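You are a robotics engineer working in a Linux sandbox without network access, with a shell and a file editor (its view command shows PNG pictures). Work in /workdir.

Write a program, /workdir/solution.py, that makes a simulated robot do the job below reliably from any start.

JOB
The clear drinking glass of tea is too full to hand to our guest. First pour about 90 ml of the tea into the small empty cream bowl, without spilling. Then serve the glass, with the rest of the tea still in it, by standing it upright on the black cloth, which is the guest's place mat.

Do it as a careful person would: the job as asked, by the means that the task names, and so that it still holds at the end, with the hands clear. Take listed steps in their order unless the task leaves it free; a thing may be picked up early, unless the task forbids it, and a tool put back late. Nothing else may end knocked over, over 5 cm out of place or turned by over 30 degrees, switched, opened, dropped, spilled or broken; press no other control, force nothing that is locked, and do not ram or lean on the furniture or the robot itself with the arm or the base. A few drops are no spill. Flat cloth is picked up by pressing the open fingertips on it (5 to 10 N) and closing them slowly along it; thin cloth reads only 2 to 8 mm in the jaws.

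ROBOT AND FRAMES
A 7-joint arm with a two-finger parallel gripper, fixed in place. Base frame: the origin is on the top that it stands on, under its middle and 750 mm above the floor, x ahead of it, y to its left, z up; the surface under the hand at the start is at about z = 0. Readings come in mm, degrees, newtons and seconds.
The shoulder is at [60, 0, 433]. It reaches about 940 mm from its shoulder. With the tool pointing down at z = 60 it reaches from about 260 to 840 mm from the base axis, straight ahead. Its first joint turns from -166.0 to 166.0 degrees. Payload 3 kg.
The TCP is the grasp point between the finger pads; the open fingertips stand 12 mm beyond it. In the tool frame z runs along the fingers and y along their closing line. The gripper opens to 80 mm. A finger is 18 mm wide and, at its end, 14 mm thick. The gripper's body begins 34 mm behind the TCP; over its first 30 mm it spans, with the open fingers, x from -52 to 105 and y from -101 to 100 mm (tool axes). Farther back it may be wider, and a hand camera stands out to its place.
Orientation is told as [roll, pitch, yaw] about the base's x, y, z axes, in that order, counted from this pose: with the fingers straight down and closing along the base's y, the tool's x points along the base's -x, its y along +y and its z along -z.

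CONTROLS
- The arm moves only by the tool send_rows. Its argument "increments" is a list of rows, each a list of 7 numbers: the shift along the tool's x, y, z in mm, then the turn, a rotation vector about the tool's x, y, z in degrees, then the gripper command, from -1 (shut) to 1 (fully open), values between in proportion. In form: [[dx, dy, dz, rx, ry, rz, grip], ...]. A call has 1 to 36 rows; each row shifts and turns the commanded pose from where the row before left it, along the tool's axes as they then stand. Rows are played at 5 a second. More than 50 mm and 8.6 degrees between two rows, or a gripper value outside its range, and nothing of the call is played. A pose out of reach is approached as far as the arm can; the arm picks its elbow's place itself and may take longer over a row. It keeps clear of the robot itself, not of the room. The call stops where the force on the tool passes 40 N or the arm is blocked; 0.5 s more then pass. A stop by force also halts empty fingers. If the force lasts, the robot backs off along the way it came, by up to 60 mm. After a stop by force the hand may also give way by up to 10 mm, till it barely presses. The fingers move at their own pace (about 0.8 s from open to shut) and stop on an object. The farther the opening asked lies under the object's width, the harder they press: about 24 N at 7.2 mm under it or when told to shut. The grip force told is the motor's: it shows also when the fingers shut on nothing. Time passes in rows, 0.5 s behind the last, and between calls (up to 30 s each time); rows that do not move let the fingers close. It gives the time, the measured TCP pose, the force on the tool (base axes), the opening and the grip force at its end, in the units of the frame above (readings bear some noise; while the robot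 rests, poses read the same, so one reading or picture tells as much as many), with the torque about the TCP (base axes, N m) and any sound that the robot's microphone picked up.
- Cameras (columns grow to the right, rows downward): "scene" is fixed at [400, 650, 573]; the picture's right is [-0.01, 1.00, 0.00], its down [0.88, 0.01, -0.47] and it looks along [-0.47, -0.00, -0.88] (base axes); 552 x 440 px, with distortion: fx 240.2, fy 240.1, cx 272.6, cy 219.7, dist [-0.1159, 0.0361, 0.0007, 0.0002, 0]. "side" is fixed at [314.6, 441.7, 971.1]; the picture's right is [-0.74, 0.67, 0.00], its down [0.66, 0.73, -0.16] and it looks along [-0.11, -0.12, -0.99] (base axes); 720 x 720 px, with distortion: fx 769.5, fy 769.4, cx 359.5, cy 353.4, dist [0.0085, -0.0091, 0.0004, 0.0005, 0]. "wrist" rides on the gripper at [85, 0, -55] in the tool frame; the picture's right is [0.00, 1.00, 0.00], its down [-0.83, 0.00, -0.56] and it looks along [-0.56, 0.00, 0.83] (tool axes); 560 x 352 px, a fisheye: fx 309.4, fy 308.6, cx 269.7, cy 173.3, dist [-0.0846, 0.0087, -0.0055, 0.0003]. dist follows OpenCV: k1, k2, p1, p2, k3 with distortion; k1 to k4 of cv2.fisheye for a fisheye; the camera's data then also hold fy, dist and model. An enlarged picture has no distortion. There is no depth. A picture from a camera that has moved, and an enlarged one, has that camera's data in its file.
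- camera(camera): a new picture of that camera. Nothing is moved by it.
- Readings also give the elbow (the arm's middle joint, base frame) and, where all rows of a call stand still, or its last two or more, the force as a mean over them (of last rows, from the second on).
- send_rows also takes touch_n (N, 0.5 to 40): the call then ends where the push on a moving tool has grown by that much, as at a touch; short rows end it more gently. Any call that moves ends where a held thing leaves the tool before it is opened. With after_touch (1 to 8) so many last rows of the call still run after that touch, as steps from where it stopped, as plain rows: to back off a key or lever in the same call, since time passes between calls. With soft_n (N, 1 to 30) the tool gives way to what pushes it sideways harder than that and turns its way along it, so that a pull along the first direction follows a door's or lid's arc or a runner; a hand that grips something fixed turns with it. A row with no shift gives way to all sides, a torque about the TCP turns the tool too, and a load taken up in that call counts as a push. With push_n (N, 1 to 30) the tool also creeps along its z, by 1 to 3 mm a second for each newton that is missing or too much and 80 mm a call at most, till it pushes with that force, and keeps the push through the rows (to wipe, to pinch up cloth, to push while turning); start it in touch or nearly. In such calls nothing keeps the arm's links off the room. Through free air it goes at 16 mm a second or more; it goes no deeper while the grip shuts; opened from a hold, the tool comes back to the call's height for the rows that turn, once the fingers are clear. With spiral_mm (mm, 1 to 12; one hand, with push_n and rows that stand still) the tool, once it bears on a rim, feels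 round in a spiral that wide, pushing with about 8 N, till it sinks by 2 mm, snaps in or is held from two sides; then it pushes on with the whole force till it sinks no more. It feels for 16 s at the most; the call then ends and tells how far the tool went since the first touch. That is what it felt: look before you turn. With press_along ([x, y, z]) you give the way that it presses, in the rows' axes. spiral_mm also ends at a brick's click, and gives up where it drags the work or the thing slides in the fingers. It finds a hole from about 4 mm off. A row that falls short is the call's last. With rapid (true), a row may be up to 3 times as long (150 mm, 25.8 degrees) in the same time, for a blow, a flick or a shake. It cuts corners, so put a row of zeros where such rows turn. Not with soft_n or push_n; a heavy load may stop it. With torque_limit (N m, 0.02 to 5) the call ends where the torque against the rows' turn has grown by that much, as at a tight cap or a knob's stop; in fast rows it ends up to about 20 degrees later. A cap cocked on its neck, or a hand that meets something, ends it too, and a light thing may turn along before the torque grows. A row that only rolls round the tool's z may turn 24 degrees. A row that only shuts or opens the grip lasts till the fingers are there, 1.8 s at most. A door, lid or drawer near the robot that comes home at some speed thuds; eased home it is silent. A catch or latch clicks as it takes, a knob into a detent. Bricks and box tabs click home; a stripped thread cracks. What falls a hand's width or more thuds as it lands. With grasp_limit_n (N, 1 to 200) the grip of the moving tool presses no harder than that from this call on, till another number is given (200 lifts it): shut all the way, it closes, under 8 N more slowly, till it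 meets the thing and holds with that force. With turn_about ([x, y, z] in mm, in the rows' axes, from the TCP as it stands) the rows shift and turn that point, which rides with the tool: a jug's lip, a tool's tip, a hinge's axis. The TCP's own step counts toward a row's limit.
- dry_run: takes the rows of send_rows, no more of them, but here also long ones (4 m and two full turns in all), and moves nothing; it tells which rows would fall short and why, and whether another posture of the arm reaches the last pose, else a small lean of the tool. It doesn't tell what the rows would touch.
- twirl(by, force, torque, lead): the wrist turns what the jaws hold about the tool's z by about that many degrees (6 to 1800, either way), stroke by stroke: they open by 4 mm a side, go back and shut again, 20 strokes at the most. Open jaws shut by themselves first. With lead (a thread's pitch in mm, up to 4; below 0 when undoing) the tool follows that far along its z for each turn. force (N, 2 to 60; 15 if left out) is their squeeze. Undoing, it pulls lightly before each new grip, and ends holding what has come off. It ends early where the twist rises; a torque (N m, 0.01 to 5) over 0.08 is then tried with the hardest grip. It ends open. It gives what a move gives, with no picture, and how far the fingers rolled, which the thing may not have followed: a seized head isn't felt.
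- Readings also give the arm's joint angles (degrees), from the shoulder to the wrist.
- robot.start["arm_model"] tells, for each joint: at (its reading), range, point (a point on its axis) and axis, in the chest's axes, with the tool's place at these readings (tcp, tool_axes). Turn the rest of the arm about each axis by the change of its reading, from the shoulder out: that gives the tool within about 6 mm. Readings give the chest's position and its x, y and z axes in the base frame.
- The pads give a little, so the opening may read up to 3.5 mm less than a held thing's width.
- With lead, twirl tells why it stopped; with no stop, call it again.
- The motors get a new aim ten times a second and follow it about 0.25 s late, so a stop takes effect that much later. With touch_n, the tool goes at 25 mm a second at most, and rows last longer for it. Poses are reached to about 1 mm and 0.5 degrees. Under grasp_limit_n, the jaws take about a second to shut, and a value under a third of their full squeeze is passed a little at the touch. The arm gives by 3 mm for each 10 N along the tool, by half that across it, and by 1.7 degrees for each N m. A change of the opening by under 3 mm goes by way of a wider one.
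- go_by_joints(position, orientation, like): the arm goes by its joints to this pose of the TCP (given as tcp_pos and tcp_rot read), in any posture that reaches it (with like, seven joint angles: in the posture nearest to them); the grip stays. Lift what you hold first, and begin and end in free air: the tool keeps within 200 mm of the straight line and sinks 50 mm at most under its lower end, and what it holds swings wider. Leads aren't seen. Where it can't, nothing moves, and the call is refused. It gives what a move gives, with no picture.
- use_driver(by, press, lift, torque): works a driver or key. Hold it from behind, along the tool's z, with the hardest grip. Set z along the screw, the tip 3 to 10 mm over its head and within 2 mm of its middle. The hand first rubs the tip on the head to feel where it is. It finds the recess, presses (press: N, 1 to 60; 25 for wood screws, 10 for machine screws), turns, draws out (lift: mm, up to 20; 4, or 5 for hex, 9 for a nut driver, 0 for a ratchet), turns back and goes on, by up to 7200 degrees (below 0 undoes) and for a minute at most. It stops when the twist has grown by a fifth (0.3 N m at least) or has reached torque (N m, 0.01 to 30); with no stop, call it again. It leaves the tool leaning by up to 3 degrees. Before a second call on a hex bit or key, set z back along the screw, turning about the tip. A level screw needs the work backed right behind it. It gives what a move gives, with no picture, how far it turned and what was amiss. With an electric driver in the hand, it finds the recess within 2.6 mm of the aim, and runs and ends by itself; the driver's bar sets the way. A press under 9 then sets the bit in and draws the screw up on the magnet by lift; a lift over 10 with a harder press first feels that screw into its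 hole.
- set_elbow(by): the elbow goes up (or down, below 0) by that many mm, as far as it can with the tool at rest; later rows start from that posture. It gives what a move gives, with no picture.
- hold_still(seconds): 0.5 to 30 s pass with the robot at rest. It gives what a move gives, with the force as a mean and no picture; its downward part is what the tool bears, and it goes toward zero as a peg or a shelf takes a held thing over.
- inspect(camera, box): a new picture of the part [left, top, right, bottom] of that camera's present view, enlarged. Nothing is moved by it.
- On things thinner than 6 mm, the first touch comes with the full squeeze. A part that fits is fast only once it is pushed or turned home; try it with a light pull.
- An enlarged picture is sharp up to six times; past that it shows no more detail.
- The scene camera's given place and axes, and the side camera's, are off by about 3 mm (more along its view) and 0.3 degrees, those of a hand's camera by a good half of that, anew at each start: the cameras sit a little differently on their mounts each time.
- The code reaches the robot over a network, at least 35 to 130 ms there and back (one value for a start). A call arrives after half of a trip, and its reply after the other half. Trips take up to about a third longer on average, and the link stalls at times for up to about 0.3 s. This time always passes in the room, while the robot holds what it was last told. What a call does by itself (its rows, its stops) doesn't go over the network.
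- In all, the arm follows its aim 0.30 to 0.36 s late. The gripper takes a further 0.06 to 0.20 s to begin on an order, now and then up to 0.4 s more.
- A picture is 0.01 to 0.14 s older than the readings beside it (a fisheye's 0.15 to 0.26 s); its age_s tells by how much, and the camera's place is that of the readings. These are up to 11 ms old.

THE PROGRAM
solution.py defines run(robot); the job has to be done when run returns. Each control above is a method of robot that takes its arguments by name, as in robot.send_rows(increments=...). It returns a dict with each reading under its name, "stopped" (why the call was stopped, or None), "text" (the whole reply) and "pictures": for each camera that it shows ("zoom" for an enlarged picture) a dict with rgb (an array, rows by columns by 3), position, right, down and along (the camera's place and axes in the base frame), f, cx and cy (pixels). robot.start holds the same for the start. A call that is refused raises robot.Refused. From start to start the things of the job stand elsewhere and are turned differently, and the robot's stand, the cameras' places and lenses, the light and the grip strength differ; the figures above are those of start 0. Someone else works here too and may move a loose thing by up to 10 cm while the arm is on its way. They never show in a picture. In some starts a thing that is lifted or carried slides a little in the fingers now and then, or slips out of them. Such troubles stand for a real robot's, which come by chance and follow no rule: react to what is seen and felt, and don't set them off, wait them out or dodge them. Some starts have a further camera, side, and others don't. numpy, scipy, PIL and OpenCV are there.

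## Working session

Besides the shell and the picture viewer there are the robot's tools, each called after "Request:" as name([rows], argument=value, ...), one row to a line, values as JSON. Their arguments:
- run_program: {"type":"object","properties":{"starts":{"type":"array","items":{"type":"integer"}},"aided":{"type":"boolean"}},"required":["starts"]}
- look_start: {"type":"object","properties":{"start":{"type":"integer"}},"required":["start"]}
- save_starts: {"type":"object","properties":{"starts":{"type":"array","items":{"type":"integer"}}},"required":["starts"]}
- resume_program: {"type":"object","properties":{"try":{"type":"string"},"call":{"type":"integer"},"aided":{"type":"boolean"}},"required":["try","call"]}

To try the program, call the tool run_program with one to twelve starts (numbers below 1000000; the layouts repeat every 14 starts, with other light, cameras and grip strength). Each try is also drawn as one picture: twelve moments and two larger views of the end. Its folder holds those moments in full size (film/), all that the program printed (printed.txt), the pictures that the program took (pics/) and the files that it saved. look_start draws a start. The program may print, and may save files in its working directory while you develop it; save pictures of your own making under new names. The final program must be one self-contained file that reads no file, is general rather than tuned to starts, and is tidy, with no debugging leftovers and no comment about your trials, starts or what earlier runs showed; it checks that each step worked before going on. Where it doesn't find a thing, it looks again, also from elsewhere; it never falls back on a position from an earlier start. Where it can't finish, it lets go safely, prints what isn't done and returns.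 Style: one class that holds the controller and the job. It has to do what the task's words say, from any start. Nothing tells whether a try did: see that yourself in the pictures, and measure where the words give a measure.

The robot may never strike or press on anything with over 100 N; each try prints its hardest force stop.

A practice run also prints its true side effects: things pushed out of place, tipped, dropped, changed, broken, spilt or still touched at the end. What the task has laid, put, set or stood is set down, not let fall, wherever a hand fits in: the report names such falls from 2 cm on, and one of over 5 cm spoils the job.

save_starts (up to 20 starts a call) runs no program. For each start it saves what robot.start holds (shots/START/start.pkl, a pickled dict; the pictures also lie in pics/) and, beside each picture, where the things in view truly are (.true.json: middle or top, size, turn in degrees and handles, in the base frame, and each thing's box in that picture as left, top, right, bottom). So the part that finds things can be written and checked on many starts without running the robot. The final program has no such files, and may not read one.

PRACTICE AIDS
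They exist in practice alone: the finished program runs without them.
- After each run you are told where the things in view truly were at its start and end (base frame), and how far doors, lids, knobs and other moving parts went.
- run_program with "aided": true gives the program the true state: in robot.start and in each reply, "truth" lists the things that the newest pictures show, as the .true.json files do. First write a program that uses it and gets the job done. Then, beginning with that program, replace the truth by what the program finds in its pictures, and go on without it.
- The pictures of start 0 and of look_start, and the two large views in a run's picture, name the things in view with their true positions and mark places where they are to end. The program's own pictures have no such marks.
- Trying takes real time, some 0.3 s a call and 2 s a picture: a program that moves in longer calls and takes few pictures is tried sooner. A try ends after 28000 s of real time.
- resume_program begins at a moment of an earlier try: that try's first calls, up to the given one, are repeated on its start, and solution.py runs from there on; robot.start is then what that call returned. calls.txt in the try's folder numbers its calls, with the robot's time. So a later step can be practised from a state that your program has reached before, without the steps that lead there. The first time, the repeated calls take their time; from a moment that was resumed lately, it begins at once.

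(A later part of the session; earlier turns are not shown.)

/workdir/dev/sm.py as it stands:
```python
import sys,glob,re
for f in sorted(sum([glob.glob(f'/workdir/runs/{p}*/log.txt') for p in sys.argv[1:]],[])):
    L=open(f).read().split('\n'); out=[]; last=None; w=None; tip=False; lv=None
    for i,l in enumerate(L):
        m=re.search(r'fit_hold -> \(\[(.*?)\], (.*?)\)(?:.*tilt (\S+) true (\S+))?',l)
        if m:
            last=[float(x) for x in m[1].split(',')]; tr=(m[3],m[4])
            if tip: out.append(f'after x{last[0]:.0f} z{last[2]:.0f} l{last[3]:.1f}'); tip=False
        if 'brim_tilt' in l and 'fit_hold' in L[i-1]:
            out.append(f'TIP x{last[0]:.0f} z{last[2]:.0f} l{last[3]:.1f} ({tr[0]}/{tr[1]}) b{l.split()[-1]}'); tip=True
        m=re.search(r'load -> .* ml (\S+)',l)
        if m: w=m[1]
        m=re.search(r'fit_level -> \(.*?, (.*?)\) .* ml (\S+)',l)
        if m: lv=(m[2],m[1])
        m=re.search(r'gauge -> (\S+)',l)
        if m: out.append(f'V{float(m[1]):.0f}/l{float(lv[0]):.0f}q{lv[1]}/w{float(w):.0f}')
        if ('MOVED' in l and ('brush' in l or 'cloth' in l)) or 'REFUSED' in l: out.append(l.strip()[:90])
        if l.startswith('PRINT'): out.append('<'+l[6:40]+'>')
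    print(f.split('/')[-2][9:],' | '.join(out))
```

Request:
run_program(starts=[150,159,144,154,160,161,162,163,168,169], aided=true)

```text
start 150: the program ran to its end; ended at 455 s after 234 calls; force stops 0; side effects: none; picture: runs/017_start150/film.png
truly, at the start (base frame, mm): brush water glass middle [206.0, 750.0, 46.0], turned 118.0 degrees; brush bowl middle [378.0, 474.0, 23.0], turned 133.0 degrees; work cloth middle [51.0, 500.0, 1.0]; wash washi tape middle [-250.0, 446.0, 73.0], turned -123.0 degrees; blossom washi tape middle [-270.0, 450.0, 83.0], turned 53.0 degrees; narrow dotted washi tape middle [-241.0, 454.0, 63.0], turned 76.0 degrees; wide garden washi tape middle [-258.0, 542.0, 88.0], turned 25.0 degrees; wide cloud washi tape middle [-229.0, 565.0, 79.0], turned 63.0 degrees; pen case lid middle [-81.0, 500.0, 22.0], turned to -0.0 degrees (shut 0.0, open 115.0); glitter washi tape middle [-261.0, 431.0, 69.0], turned -23.0 degrees; wide leaf washi tape middle [-246.0, 481.0, 57.0], turned 55.0 degrees; wide moss washi tape middle [-239.0, 525.0, 59.0], turned 40.0 degrees; rosy sticker pack middle [-196.0, 353.0, 39.0], turned 0.0 degrees; narrow plain washi tape middle [-244.0, 498.0, 48.0], turned 2.0 degrees; landscape sticker pack middle [-203.0, 351.0, 38.0], turned 0.0 degrees; pen case middle [-81.0, 500.0, 7.0], turned 45.0 degrees
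truly, at the end (base frame, mm): brush water glass middle [41.0, 498.0, 47.0], turned 151.0 degrees; brush bowl middle [378.0, 474.0, 23.0], turned 133.0 degrees; work cloth middle [51.0, 500.0, 1.0]; pen case lid middle [-81.0, 500.0, 22.0], turned to -0.0 degrees (shut 0.0, open 115.0); pen case middle [-81.0, 500.0, 7.0], turned 45.0 degrees; rosy sticker pack middle [-196.0, 353.0, 39.0], turned 0.0 degrees; landscape sticker pack middle [-203.0, 351.0, 38.0], turned 0.0 degrees; pebble sticker pack middle [-198.0, 335.0, 33.0], turned 0.0 degrees; eraser middle [-148.0, 543.0, 7.0], turned 63.0 degrees; mini glue bottle middle [-173.0, 503.0, 11.0], turned -21.0 degrees; memo flag pack middle [-189.0, 435.0, 1.0], turned -26.0 degrees; bunny sticker book middle [-215.0, 357.0, 29.0], turned 0.0 degrees; memo block middle [-188.0, 483.0, 3.0], turned -29.0 degrees; vine sticker pack middle [-224.0, 370.0, 35.0], turned 0.0 degrees; checked sticker pack middle [-210.0, 294.0, 27.0], turned 0.0 degrees; toadstool sticker book middle [-214.0, 318.0, 26.0], turned 0.0 degrees
truly, parts that move: pen case lid turns from 0 (shut) to 115 (open) degrees: -0 at the start, -0 to -0 on the way, -0 at the end; resin lamp switch slides from 0 (shut) to 12 (open) mm: 0 at the start, 0 to 0 on the way, 0 at the end; resin lamp drawer slides from 0 (shut) to 105 (open) mm: 0 at the start, 0 to 0 on the way, 0 at the end
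Setback: the hand was stopped in row 11: the held thing left the tool; the commanded pose is now the measured one.
Setback: the bowl is no longer where it was seen.
Setback: the hand was stopped in row 11: the held thing left the tool; the commanded pose is now the measured one.
Done: about 88 ml are in the bowl, and the glass stands on the cloth.

start 159: the program ran to its end; ended at 126 s after 59 calls; force stops 0; side effects: none; picture: runs/017_start159/film.png
truly, at the start (base frame, mm): brush water glass middle [349.0, 765.0, 46.0], turned -83.0 degrees; brush bowl middle [335.0, 433.0, 23.0], turned -29.0 degrees; work cloth middle [86.0, 535.0, 1.0]; pen case lid middle [-46.0, 535.0, 22.0], turned to -0.0 degrees (shut 0.0, open 115.0)
truly, at the end (base frame, mm): brush water glass middle [59.0, 539.0, 47.0], turned -60.0 degrees; brush bowl middle [335.0, 433.0, 23.0], turned -29.0 degrees; work cloth middle [86.0, 535.0, 1.0]; pen case lid middle [-46.0, 535.0, 22.0], turned to -0.0 degrees (shut 0.0, open 115.0); pen case middle [-46.0, 535.0, 7.0], turned 45.0 degrees; rosy sticker pack middle [-161.0, 388.0, 39.0], turned 0.0 degrees; landscape sticker pack middle [-168.0, 386.0, 38.0], turned 0.0 degrees; pebble sticker pack middle [-162.0, 370.0, 33.0], turned 0.0 degrees; bunny sticker book middle [-179.0, 392.0, 29.0], turned 0.0 degrees; memo flag pack middle [-154.0, 471.0, 1.0], turned -26.0 degrees; eraser middle [-113.0, 579.0, 7.0], turned 63.0 degrees; vine sticker pack middle [-189.0, 406.0, 35.0], turned 0.0 degrees; checked sticker pack middle [-174.0, 330.0, 27.0], turned 0.0 degrees; toadstool sticker book middle [-179.0, 353.0, 26.0], turned 0.0 degrees; mini glue bottle middle [-138.0, 538.0, 11.0], turned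 -21.0 degrees; bunny sticker pack middle [-188.0, 353.0, 34.0], turned 0.0 degrees
truly, parts that move: pen case lid turns from 0 (shut) to 115 (open) degrees: -0 at the start, -0 to -0 on the way, -0 at the end; resin lamp switch slides from 0 (shut) to 12 (open) mm: 0 at the start, 0 to 0 on the way, 0 at the end; resin lamp drawer slides from 0 (shut) to 105 (open) mm: 0 at the start, 0 to 0 on the way, 0 at the end
Done: about 93 ml are in the bowl, and the glass stands on the cloth.

start 144: the program ran to its end; ended at 215 s after 107 calls; force stops 0; side effects: none; picture: runs/017_start144/film.png
truly, at the start (base frame, mm): brush water glass middle [288.0, 715.0, 46.0], turned -140.0 degrees; brush bowl middle [256.0, 400.0, 23.0], turned 143.0 degrees; work cloth middle [51.0, 500.0, 1.0]
truly, at the end (base frame, mm): brush water glass middle [103.0, 541.0, 47.0], turned -114.0 degrees; brush bowl middle [256.0, 400.0, 23.0], turned 143.0 degrees; work cloth middle [51.0, 500.0, 1.0]; pen case lid middle [-81.0, 500.0, 22.0], turned to -0.0 degrees (shut 0.0, open 115.0); pen case middle [-81.0, 500.0, 7.0], turned 45.0 degrees; rosy sticker pack middle [-196.0, 353.0, 39.0], turned 0.0 degrees; landscape sticker pack middle [-203.0, 351.0, 38.0], turned 0.0 degrees; pebble sticker pack middle [-198.0, 335.0, 33.0], turned 0.0 degrees; eraser middle [-148.0, 543.0, 7.0], turned 63.0 degrees; mini glue bottle middle [-173.0, 503.0, 11.0], turned -21.0 degrees; narrow dotted washi tape middle [-241.0, 454.0, 63.0], turned 76.0 degrees; memo flag pack middle [-189.0, 435.0, 1.0], turned -26.0 degrees; bunny sticker book middle [-215.0, 357.0, 29.0], turned 0.0 degrees; wash washi tape middle [-250.0, 446.0, 73.0], turned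 -123.0 degrees; vine sticker pack middle [-224.0, 370.0, 35.0], turned 0.0 degrees; bear sticker book middle [-215.0, 336.0, 27.0], turned 0.0 degrees
truly, parts that move: pen case lid turns from 0 (shut) to 115 (open) degrees: -0 at the start, -0 to -0 on the way, -0 at the end; resin lamp drawer slides from 0 (shut) to 105 (open) mm: 0 at the start, 0 to 0 on the way, 0 at the end; resin lamp switch slides from 0 (shut) to 12 (open) mm: 0 at the start, 0 to 0 on the way, 0 at the end
Setback: the glass has slid too far in the fingers.
Done: about 85 ml are in the bowl, and the glass stands on the cloth.

start 154: the program ran to its end; ended at 127 s after 59 calls; force stops 0; side effects: none; picture: runs/017_start154/film.png
truly, at the start (base frame, mm): brush water glass middle [302.0, 616.0, 46.0], turned 122.0 degrees; brush bowl middle [354.0, 350.0, 23.0], turned 77.0 degrees; work cloth middle [51.0, 500.0, 1.0]; rosy sticker pack middle [-196.0, 353.0, 39.0], turned 0.0 degrees; wash washi tape middle [-250.0, 446.0, 73.0], turned -123.0 degrees; landscape sticker pack middle [-203.0, 351.0, 38.0], turned 0.0 degrees; blossom washi tape middle [-270.0, 450.0, 83.0], turned 53.0 degrees; narrow dotted washi tape middle [-241.0, 454.0, 63.0], turned 76.0 degrees; glitter washi tape middle [-261.0, 431.0, 69.0], turned -23.0 degrees; pebble sticker pack middle [-198.0, 335.0, 33.0], turned 0.0 degrees; vine sticker pack middle [-224.0, 370.0, 35.0], turned 0.0 degrees; bunny sticker book middle [-215.0, 357.0, 29.0], turned 0.0 degrees; dot sticker pack middle [-238.0, 371.0, 37.0], turned 0.0 degrees; pen case lid middle [-81.0, 500.0, 22.0], turned to -0.0 degrees (shut 0.0, open 115.0); bear sticker book middle [-215.0, 336.0, 27.0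], turned 0.0 degrees; thank-you sticker pack middle [-239.0, 337.0, 38.0], turned 0.0 degrees
truly, at the end (base frame, mm): brush water glass middle [40.0, 519.0, 47.0], turned 126.0 degrees; brush bowl middle [354.0, 350.0, 23.0], turned 77.0 degrees; work cloth middle [51.0, 500.0, 1.0]; pen case lid middle [-81.0, 500.0, 22.0], turned to -0.0 degrees (shut 0.0, open 115.0); pen case middle [-81.0, 500.0, 7.0], turned 45.0 degrees; rosy sticker pack middle [-196.0, 353.0, 39.0], turned 0.0 degrees; eraser middle [-148.0, 543.0, 7.0], turned 63.0 degrees; landscape sticker pack middle [-203.0, 351.0, 38.0], turned 0.0 degrees; pebble sticker pack middle [-198.0, 335.0, 33.0], turned 0.0 degrees; mini glue bottle middle [-173.0, 503.0, 11.0], turned -21.0 degrees; memo flag pack middle [-189.0, 435.0, 1.0], turned -26.0 degrees; memo block middle [-188.0, 483.0, 3.0], turned -29.0 degrees; mini memo pad middle [-166.0, 559.0, 6.0], turned 63.0 degrees; bunny sticker book middle [-215.0, 357.0, 29.0], turned 0.0 degrees; vine sticker pack middle [-224.0, 370.0, 35.0], turned 0.0 degrees; bear sticker book middle [-215.0, 336.0, 27.0], turned 0.0 degrees
truly, parts that move: pen case lid turns from 0 (shut) to 115 (open) degrees: -0 at the start, -0 to -0 on the way, -0 at the end; resin lamp switch slides from 0 (shut) to 12 (open) mm: 0 at the start, 0 to 0 on the way, 0 at the end; resin lamp drawer slides from 0 (shut) to 105 (open) mm: 0 at the start, 0 to 0 on the way, 0 at the end
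Done: about 87 ml are in the bowl, and the glass stands on the cloth.

start 160: the program ran to its end; ended at 197 s after 97 calls; force stops 0; side effects: none; picture: runs/017_start160/film.png
truly, at the start (base frame, mm): brush water glass middle [339.0, 773.0, 46.0], turned 161.0 degrees; brush bowl middle [300.0, 393.0, 23.0], turned 129.0 degrees; work cloth middle [51.0, 500.0, 1.0]
truly, at the end (base frame, mm): brush water glass middle [22.0, 498.0, 47.0], turned -172.0 degrees; brush bowl middle [300.0, 393.0, 23.0], turned 129.0 degrees; work cloth middle [51.0, 500.0, 1.0]; pen case lid middle [-81.0, 500.0, 22.0], turned to -0.0 degrees (shut 0.0, open 115.0); pen case middle [-81.0, 500.0, 7.0], turned 45.0 degrees; rosy sticker pack middle [-196.0, 353.0, 39.0], turned 0.0 degrees; landscape sticker pack middle [-203.0, 351.0, 38.0], turned 0.0 degrees; pebble sticker pack middle [-198.0, 335.0, 33.0], turned 0.0 degrees; eraser middle [-148.0, 543.0, 7.0], turned 63.0 degrees; mini glue bottle middle [-173.0, 503.0, 11.0], turned -21.0 degrees; memo flag pack middle [-189.0, 435.0, 1.0], turned -26.0 degrees; bunny sticker book middle [-215.0, 357.0, 29.0], turned 0.0 degrees; bear sticker book middle [-215.0, 336.0, 27.0], turned 0.0 degrees; vine sticker pack middle [-224.0, 370.0, 35.0], turned 0.0 degrees; memo block middle [-188.0, 483.0, 3.0], turned -29.0 degrees; toadstool sticker book middle [-214.0, 318.0, 26.0], turned 0.0 degrees
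truly, parts that move: resin lamp switch slides from 0 (shut) to 12 (open) mm: 0 at the start, 0 to 0 on the way, 0 at the end; resin lamp drawer slides from 0 (shut) to 105 (open) mm: 0 at the start, 0 to 0 on the way, 0 at the end; pen case lid turns from 0 (shut) to 115 (open) degrees: -0 at the start, -0 to -0 on the way, -0 at the end
Setback: the hand was stopped in row 15: the held thing left the tool; the commanded pose is now the measured one.
Done: about 88 ml are in the bowl, and the glass stands on the cloth.

start 161: the program ran to its end; ended at 223 s after 106 calls; force stops 0; side effects: none; picture: runs/017_start161/film.png
truly, at the start (base frame, mm): brush water glass middle [306.0, 675.0, 46.0], turned 47.0 degrees; brush bowl middle [306.0, 399.0, 23.0], turned -139.0 degrees; work cloth middle [86.0, 535.0, 1.0]
truly, at the end (base frame, mm): brush water glass middle [61.0, 539.0, 47.0], turned 46.0 degrees; brush bowl middle [306.0, 399.0, 23.0], turned -139.0 degrees; work cloth middle [86.0, 535.0, 1.0]; pen case lid middle [-46.0, 535.0, 22.0], turned to -0.0 degrees (shut 0.0, open 115.0); pen case middle [-46.0, 535.0, 7.0], turned 45.0 degrees; rosy sticker pack middle [-161.0, 388.0, 39.0], turned 0.0 degrees; landscape sticker pack middle [-168.0, 386.0, 38.0], turned 0.0 degrees; pebble sticker pack middle [-162.0, 370.0, 33.0], turned 0.0 degrees; bunny sticker book middle [-179.0, 392.0, 29.0], turned 0.0 degrees; memo flag pack middle [-154.0, 471.0, 1.0], turned -26.0 degrees; eraser middle [-113.0, 579.0, 7.0], turned 63.0 degrees; bear sticker book middle [-179.0, 371.0, 27.0], turned 0.0 degrees; vine sticker pack middle [-189.0, 406.0, 35.0], turned 0.0 degrees; checked sticker pack middle [-174.0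, 330.0, 27.0], turned 0.0 degrees; toadstool sticker book middle [-179.0, 353.0, 26.0], turned 0.0 degrees; mini glue bottle middle [-138.0, 538.0, 11.0], turned -21.0 degrees
truly, parts that move: resin lamp switch slides from 0 (shut) to 12 (open) mm: 0 at the start, 0 to 0 on the way, 0 at the end; pen case lid turns from 0 (shut) to 115 (open) degrees: -0 at the start, -0 to -0 on the way, -0 at the end; resin lamp drawer slides from 0 (shut) to 105 (open) mm: 0 at the start, 0 to 0 on the way, 0 at the end
Setback: the glass has slid too far in the fingers.
Done: about 83 ml are in the bowl, and the glass stands on the cloth.

start 162: the program ran to its end; ended at 241 s after 118 calls; force stops 0; side effects: none; picture: runs/017_start162/film.png
truly, at the start (base frame, mm): brush water glass middle [291.0, 701.0, 46.0], turned -80.0 degrees; brush bowl middle [397.0, 379.0, 23.0], turned -112.0 degrees; work cloth middle [51.0, 500.0, 1.0]
truly, at the end (base frame, mm): brush water glass middle [42.0, 499.0, 47.0], turned -74.0 degrees; brush bowl middle [397.0, 379.0, 23.0], turned -112.0 degrees; work cloth middle [51.0, 500.0, 1.0]; pen case lid middle [-81.0, 500.0, 22.0], turned to -0.0 degrees (shut 0.0, open 115.0); pen case middle [-81.0, 500.0, 7.0], turned 45.0 degrees; rosy sticker pack middle [-196.0, 353.0, 39.0], turned 0.0 degrees; landscape sticker pack middle [-203.0, 351.0, 38.0], turned 0.0 degrees; pebble sticker pack middle [-198.0, 335.0, 33.0], turned 0.0 degrees; eraser middle [-148.0, 543.0, 7.0], turned 63.0 degrees; mini glue bottle middle [-173.0, 503.0, 11.0], turned -21.0 degrees; memo flag pack middle [-189.0, 435.0, 1.0], turned -26.0 degrees; memo block middle [-188.0, 483.0, 3.0], turned -29.0 degrees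; vine sticker pack middle [-224.0, 370.0, 35.0], turned 0.0 degrees; checked sticker pack middle [-210.0, 294.0, 27.0], turned 0.0 degrees; mini memo pad middle [-166.0, 559.0, 6.0], turned 63.0 degrees; star sticker book middle [-214.0, 301.0, 25.0], turned 0.0 degrees
truly, parts that move: pen case lid turns from 0 (shut) to 115 (open) degrees: -0 at the start, -0 to -0 on the way, -0 at the end; resin lamp switch slides from 0 (shut) to 12 (open) mm: 0 at the start, 0 to 0 on the way, 0 at the end; resin lamp drawer slides from 0 (shut) to 105 (open) mm: 0 at the start, 0 to 0 on the way, 0 at the end
Setback: the glass has slid too far in the fingers.
Done: about 85 ml are in the bowl, and the glass stands on the cloth.

start 163: the program ran to its end; ended at 129 s after 59 calls; force stops 0; side effects: none; picture: runs/017_start163/film.png
truly, at the start (base frame, mm): brush water glass middle [229.0, 765.0, 46.0], turned -95.0 degrees; brush bowl middle [395.0, 416.0, 23.0], turned -163.0 degrees; work cloth middle [51.0, 500.0, 1.0]; pen case lid middle [-81.0, 500.0, 22.0], turned to -0.0 degrees (shut 0.0, open 115.0); pen case middle [-81.0, 500.0, 7.0], turned 45.0 degrees; eraser middle [-148.0, 543.0, 7.0], turned 63.0 degrees; wide cloud washi tape middle [-229.0, 565.0, 79.0], turned 63.0 degrees; mini glue bottle middle [-173.0, 503.0, 11.0], turned -21.0 degrees; narrow dotted washi tape middle [-241.0, 454.0, 63.0], turned 76.0 degrees; mini memo pad middle [-166.0, 559.0, 6.0], turned 63.0 degrees; wide garden washi tape middle [-258.0, 542.0, 88.0], turned 25.0 degrees; wash washi tape middle [-250.0, 446.0, 73.0], turned -123.0 degrees; wide moss washi tape middle [-239.0, 525.0, 59.0], turned 40.0 degrees; open-fronted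 desk box middle [-164.0, 640.0, 32.0], turned 44.0 degrees; rosy sticker pack middle [-196.0, 353.0, 39.0], turned 0.0 degrees; wide leaf washi tape middle [-246.0, 481.0, 57.0], turned 55.0 degrees
truly, at the end (base frame, mm): brush water glass middle [19.0, 499.0, 47.0], turned -72.0 degrees; brush bowl middle [395.0, 416.0, 23.0], turned -163.0 degrees; work cloth middle [51.0, 500.0, 1.0]; pen case lid middle [-81.0, 500.0, 22.0], turned to -0.0 degrees (shut 0.0, open 115.0); pen case middle [-81.0, 500.0, 7.0], turned 45.0 degrees; rosy sticker pack middle [-196.0, 353.0, 39.0], turned 0.0 degrees; landscape sticker pack middle [-203.0, 351.0, 38.0], turned 0.0 degrees; pebble sticker pack middle [-198.0, 335.0, 33.0], turned 0.0 degrees; eraser middle [-148.0, 543.0, 7.0], turned 63.0 degrees; mini glue bottle middle [-173.0, 503.0, 11.0], turned -21.0 degrees; memo flag pack middle [-189.0, 435.0, 1.0], turned -26.0 degrees; bunny sticker book middle [-215.0, 357.0, 29.0], turned 0.0 degrees; memo block middle [-188.0, 483.0, 3.0], turned -29.0 degrees; bear sticker book middle [-215.0, 336.0, 27.0], turned 0.0 degrees; vine sticker pack middle [-224.0, 370.0, 35.0], turned 0.0 degrees; toadstool sticker book middle [-214.0, 318.0, 26.0], turned 0.0 degrees
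truly, parts that move: pen case lid turns from 0 (shut) to 115 (open) degrees: -0 at the start, -0 to -0 on the way, -0 at the end; resin lamp switch slides from 0 (shut) to 12 (open) mm: 0 at the start, 0 to 0 on the way, 0 at the end; resin lamp drawer slides from 0 (shut) to 105 (open) mm: 0 at the start, 0 to 0 on the way, 0 at the end
Done: about 98 ml are in the bowl, and the glass stands on the cloth.

start 168: the program ran to its end; ended at 123 s after 59 calls; force stops 0; side effects: none; picture: runs/017_start168/film.png
truly, at the start (base frame, mm): brush water glass middle [302.0, 616.0, 46.0], turned 122.0 degrees; brush bowl middle [354.0, 350.0, 23.0], turned 77.0 degrees; work cloth middle [51.0, 500.0, 1.0]; pen case lid middle [-81.0, 500.0, 22.0], turned to -0.0 degrees (shut 0.0, open 115.0); pen case middle [-81.0, 500.0, 7.0], turned 45.0 degrees; wide cloud washi tape middle [-229.0, 565.0, 79.0], turned 63.0 degrees; open-fronted desk box middle [-164.0, 640.0, 32.0], turned 44.0 degrees; eraser middle [-148.0, 543.0, 7.0], turned 63.0 degrees; wide garden washi tape middle [-258.0, 542.0, 88.0], turned 25.0 degrees; wide moss washi tape middle [-239.0, 525.0, 59.0], turned 40.0 degrees; mini memo pad middle [-166.0, 559.0, 6.0], turned 63.0 degrees; mini glue bottle middle [-173.0, 503.0, 11.0], turned -21.0 degrees; narrow dotted washi tape middle [-241.0, 454.0, 63.0], turned 76.0 degrees; wash washi tape middle [-250.0, 446.0, 73.0], turned -123.0 degrees; wide night washi tape middle [-237.0, 563.0, 45.0], turned 70.0 degrees; wide leaf washi tape middle [-246.0, 481.0, 57.0], turned 55.0 degrees
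truly, at the end (base frame, mm): brush water glass middle [23.0, 498.0, 47.0], turned 144.0 degrees; brush bowl middle [354.0, 350.0, 23.0], turned 77.0 degrees; work cloth middle [51.0, 500.0, 1.0]; pen case lid middle [-81.0, 500.0, 22.0], turned to -0.0 degrees (shut 0.0, open 115.0); pen case middle [-81.0, 500.0, 7.0], turned 45.0 degrees; eraser middle [-148.0, 543.0, 7.0], turned 63.0 degrees; rosy sticker pack middle [-196.0, 353.0, 39.0], turned 0.0 degrees; landscape sticker pack middle [-203.0, 351.0, 38.0], turned 0.0 degrees; pebble sticker pack middle [-198.0, 335.0, 33.0], turned 0.0 degrees; mini glue bottle middle [-173.0, 503.0, 11.0], turned -21.0 degrees; memo flag pack middle [-189.0, 435.0, 1.0], turned -26.0 degrees; memo block middle [-188.0, 483.0, 3.0], turned -29.0 degrees; mini memo pad middle [-166.0, 559.0, 6.0], turned 63.0 degrees; bunny sticker book middle [-215.0, 357.0, 29.0], turned 0.0 degrees; vine sticker pack middle [-224.0, 370.0, 35.0], turned 0.0 degrees; bear sticker book middle [-215.0, 336.0, 27.0], turned 0.0 degrees
truly, parts that move: pen case lid turns from 0 (shut) to 115 (open) degrees: -0 at the start, -0 to -0 on the way, -0 at the end; resin lamp switch slides from 0 (shut) to 12 (open) mm: 0 at the start, 0 to 0 on the way, 0 at the end; resin lamp drawer slides from 0 (shut) to 105 (open) mm: 0 at the start, 0 to 0 on the way, 0 at the end
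Done: about 90 ml are in the bowl, and the glass stands on the cloth.

start 169: the program ran to its end; ended at 161 s after 63 calls; force stops 0; side effects: none; picture: runs/017_start169/film.png
truly, at the start (base frame, mm): brush water glass middle [313.0, 746.0, 46.0], turned 131.0 degrees; brush bowl middle [210.0, 363.0, 23.0], turned -134.0 degrees; work cloth middle [51.0, 500.0, 1.0]; pen case lid middle [-81.0, 500.0, 22.0], turned to -0.0 degrees (shut 0.0, open 115.0); pen case middle [-81.0, 500.0, 7.0], turned 45.0 degrees; eraser middle [-148.0, 543.0, 7.0], turned 63.0 degrees; open-fronted desk box middle [-164.0, 640.0, 32.0], turned 44.0 degrees; resin lamp switch middle [-4.0, 858.0, 77.0], slid to 0.0 (shut 0.0, open 12.0); mini memo pad middle [-166.0, 559.0, 6.0], turned 63.0 degrees; wide cloud washi tape middle [-229.0, 565.0, 79.0], turned 63.0 degrees; mini glue bottle middle [-173.0, 503.0, 11.0], turned -21.0 degrees
truly, at the end (base frame, mm): brush water glass middle [3.0, 523.0, 47.0], turned -145.0 degrees; brush bowl middle [210.0, 363.0, 23.0], turned -134.0 degrees; work cloth middle [38.0, 505.0, 3.0]; pen case lid middle [-98.0, 505.0, 22.0], turned to -0.0 degrees (shut 0.0, open 115.0); pen case middle [-98.0, 506.0, 7.0], turned 53.0 degrees; eraser middle [-148.0, 544.0, 7.0], turned 63.0 degrees; open-fronted desk box middle [-165.0, 641.0, 32.0], turned 44.0 degrees; mini memo pad middle [-166.0, 559.0, 6.0], turned 63.0 degrees; mini glue bottle middle [-175.0, 507.0, 11.0], turned -28.0 degrees; wide cloud washi tape middle [-229.0, 565.0, 79.0], turned 63.0 degrees; resin lamp switch middle [-4.0, 858.0, 77.0], slid to 0.0 (shut 0.0, open 12.0); memo block middle [-192.0, 489.0, 3.0], turned -36.0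 degrees; memo flag pack middle [-189.0, 435.0, 1.0], turned -26.0 degrees; wide moss washi tape middle [-239.0, 525.0, 59.0], turned 40.0 degrees; rosy sticker pack middle [-196.0, 353.0, 39.0], turned 0.0 degrees; narrow dotted washi tape middle [-241.0, 454.0, 63.0], turned 76.0 degrees
truly, parts that move: pen case lid turns from 0 (shut) to 115 (open) degrees: -0 at the start, -0 to -0 on the way, -0 at the end; resin lamp switch slides from 0 (shut) to 12 (open) mm: 0 at the start, 0 to 0 on the way, 0 at the end; resin lamp drawer slides from 0 (shut) to 105 (open) mm: 0 at the start, 0 to 0 on the way, 0 at the end
Done: about 85 ml are in the bowl, and the glass stands on the cloth.
```

```bash
cd /workdir; ls; ls runs | tail -15; wc -l src/*; python dev/sm.py 017
```

```text
dev
pics
runs
shots
solution.py
src
src_v1
src_v2
start0
016_start155
016_start156
016_start157
016_start158
016_start159
017_start144
017_start150
017_start154
017_start159
017_start160
017_start161
017_start162
017_start163
017_start168
017_start169
  198 src/a_head.py
   53 src/b_arm.py
  169 src/c_see.py
  157 src/d_fit.py
  167 src/e_plan.py
   52 src/f_move.py
  280 src/g_job.py
 1076 total
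144 V191/l191q0.91/w193 | <Setback: the glass has slid too fa> | V190/l190q0.89/w189 | TIP x44 z2 l-9.8 (26.4/26) b57.32 | after x44 z2 l-10.4 | V106/l106q0.93/w108 | <Done: about 85 ml are in the bowl,>
150 <Setback: the hand was stopped in r> | V193/l193q0.85/w194 | TIP x46 z7 l-2.3 (28.4/25) b56.96 | after x46 z5 l-7.3 | V124/l124q0.73/w119 | TIP x47 z7 l-5.4 (25.1/25) b56.96 | after x48 z4 l-11.0 | V114/l114q0.75/w117 | <Setback: the bowl is no longer whe> | <Setback: the hand was stopped in r> | V116/l116q0.88/w113 | TIP x46 z-2 l-14.1 (25.9/26) b56.96 | after x45 z-2 l-14.9 | V105/l105q0.91/w98 | <Done: about 88 ml are in the bowl,>
154 V192/l192q0.75/w196 | TIP x44 z-1 l-14.4 (24.8/25) b57.12 | after x44 z-2 l-16.0 | V104/l104q0.95/w101 | <Done: about 87 ml are in the bowl,>
159 V189/l189q0.75/w195 | TIP x45 z-1 l-15.0 (24.8/26) b57.58 | after x45 z0 l-15.6 | V97/l97q0.77/w101 | <Done: about 93 ml are in the bowl,>
160 V191/l191q0.83/w196 | <Setback: the hand was stopped in r> | V191/l191q0.82/w201 | TIP x44 z1 l-14.5 (25.0/25) b57.29 | after x44 z2 l-14.2 | V103/l103q0.95/w105 | <Done: about 88 ml are in the bowl,>
161 V191/l191q0.76/w196 | <Setback: the glass has slid too fa> | V191/l191q0.80/w188 | TIP x45 z1 l-14.6 (24.8/25) b57.20 | after x44 z-1 l-15.8 | V109/l109q0.97/w107 | <Done: about 83 ml are in the bowl,>
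162 V190/l190q0.82/w195 | TIP x44 z4 l-12.0 (24.2/24) b57.56 | after x44 z5 l-15.3 | V119/l118q0.95/w121 | <Setback: the glass has slid too fa> | V120/l120q0.92/w119 | TIP x45 z2 l-11.6 (24.4/24) b57.56 | after x45 z2 l-11.6 | V104/l104q0.94/w94 | <Done: about 85 ml are in the bowl,>
163 V192/l192q0.85/w195 | TIP x46 z2 l-11.9 (22.2/24) b57.14 | after x46 z4 l-9.3 | V94/l94q0.92/w88 | <Done: about 98 ml are in the bowl,>
168 V191/l191q0.72/w200 | TIP x46 z-2 l-14.6 (25.1/26) b57.23 | after x45 z-1 l-14.1 | V101/l101q0.94/w104 | <Done: about 90 ml are in the bowl,>
169 V190/l190q0.72/w190 | TIP x43 z-2 l-15.3 (24.8/26) b57.53 | after x43 z-3 l-15.0 | V105/l105q0.96/w101 | MOVED work cloth [51.0, 499.0, 1.0] [44.0, 503.0, 3.0] | MOVED work cloth [44.0, 503.0, 3.0] [39.0, 505.0, 3.0] | <Done: about 85 ml are in the bowl,>
```

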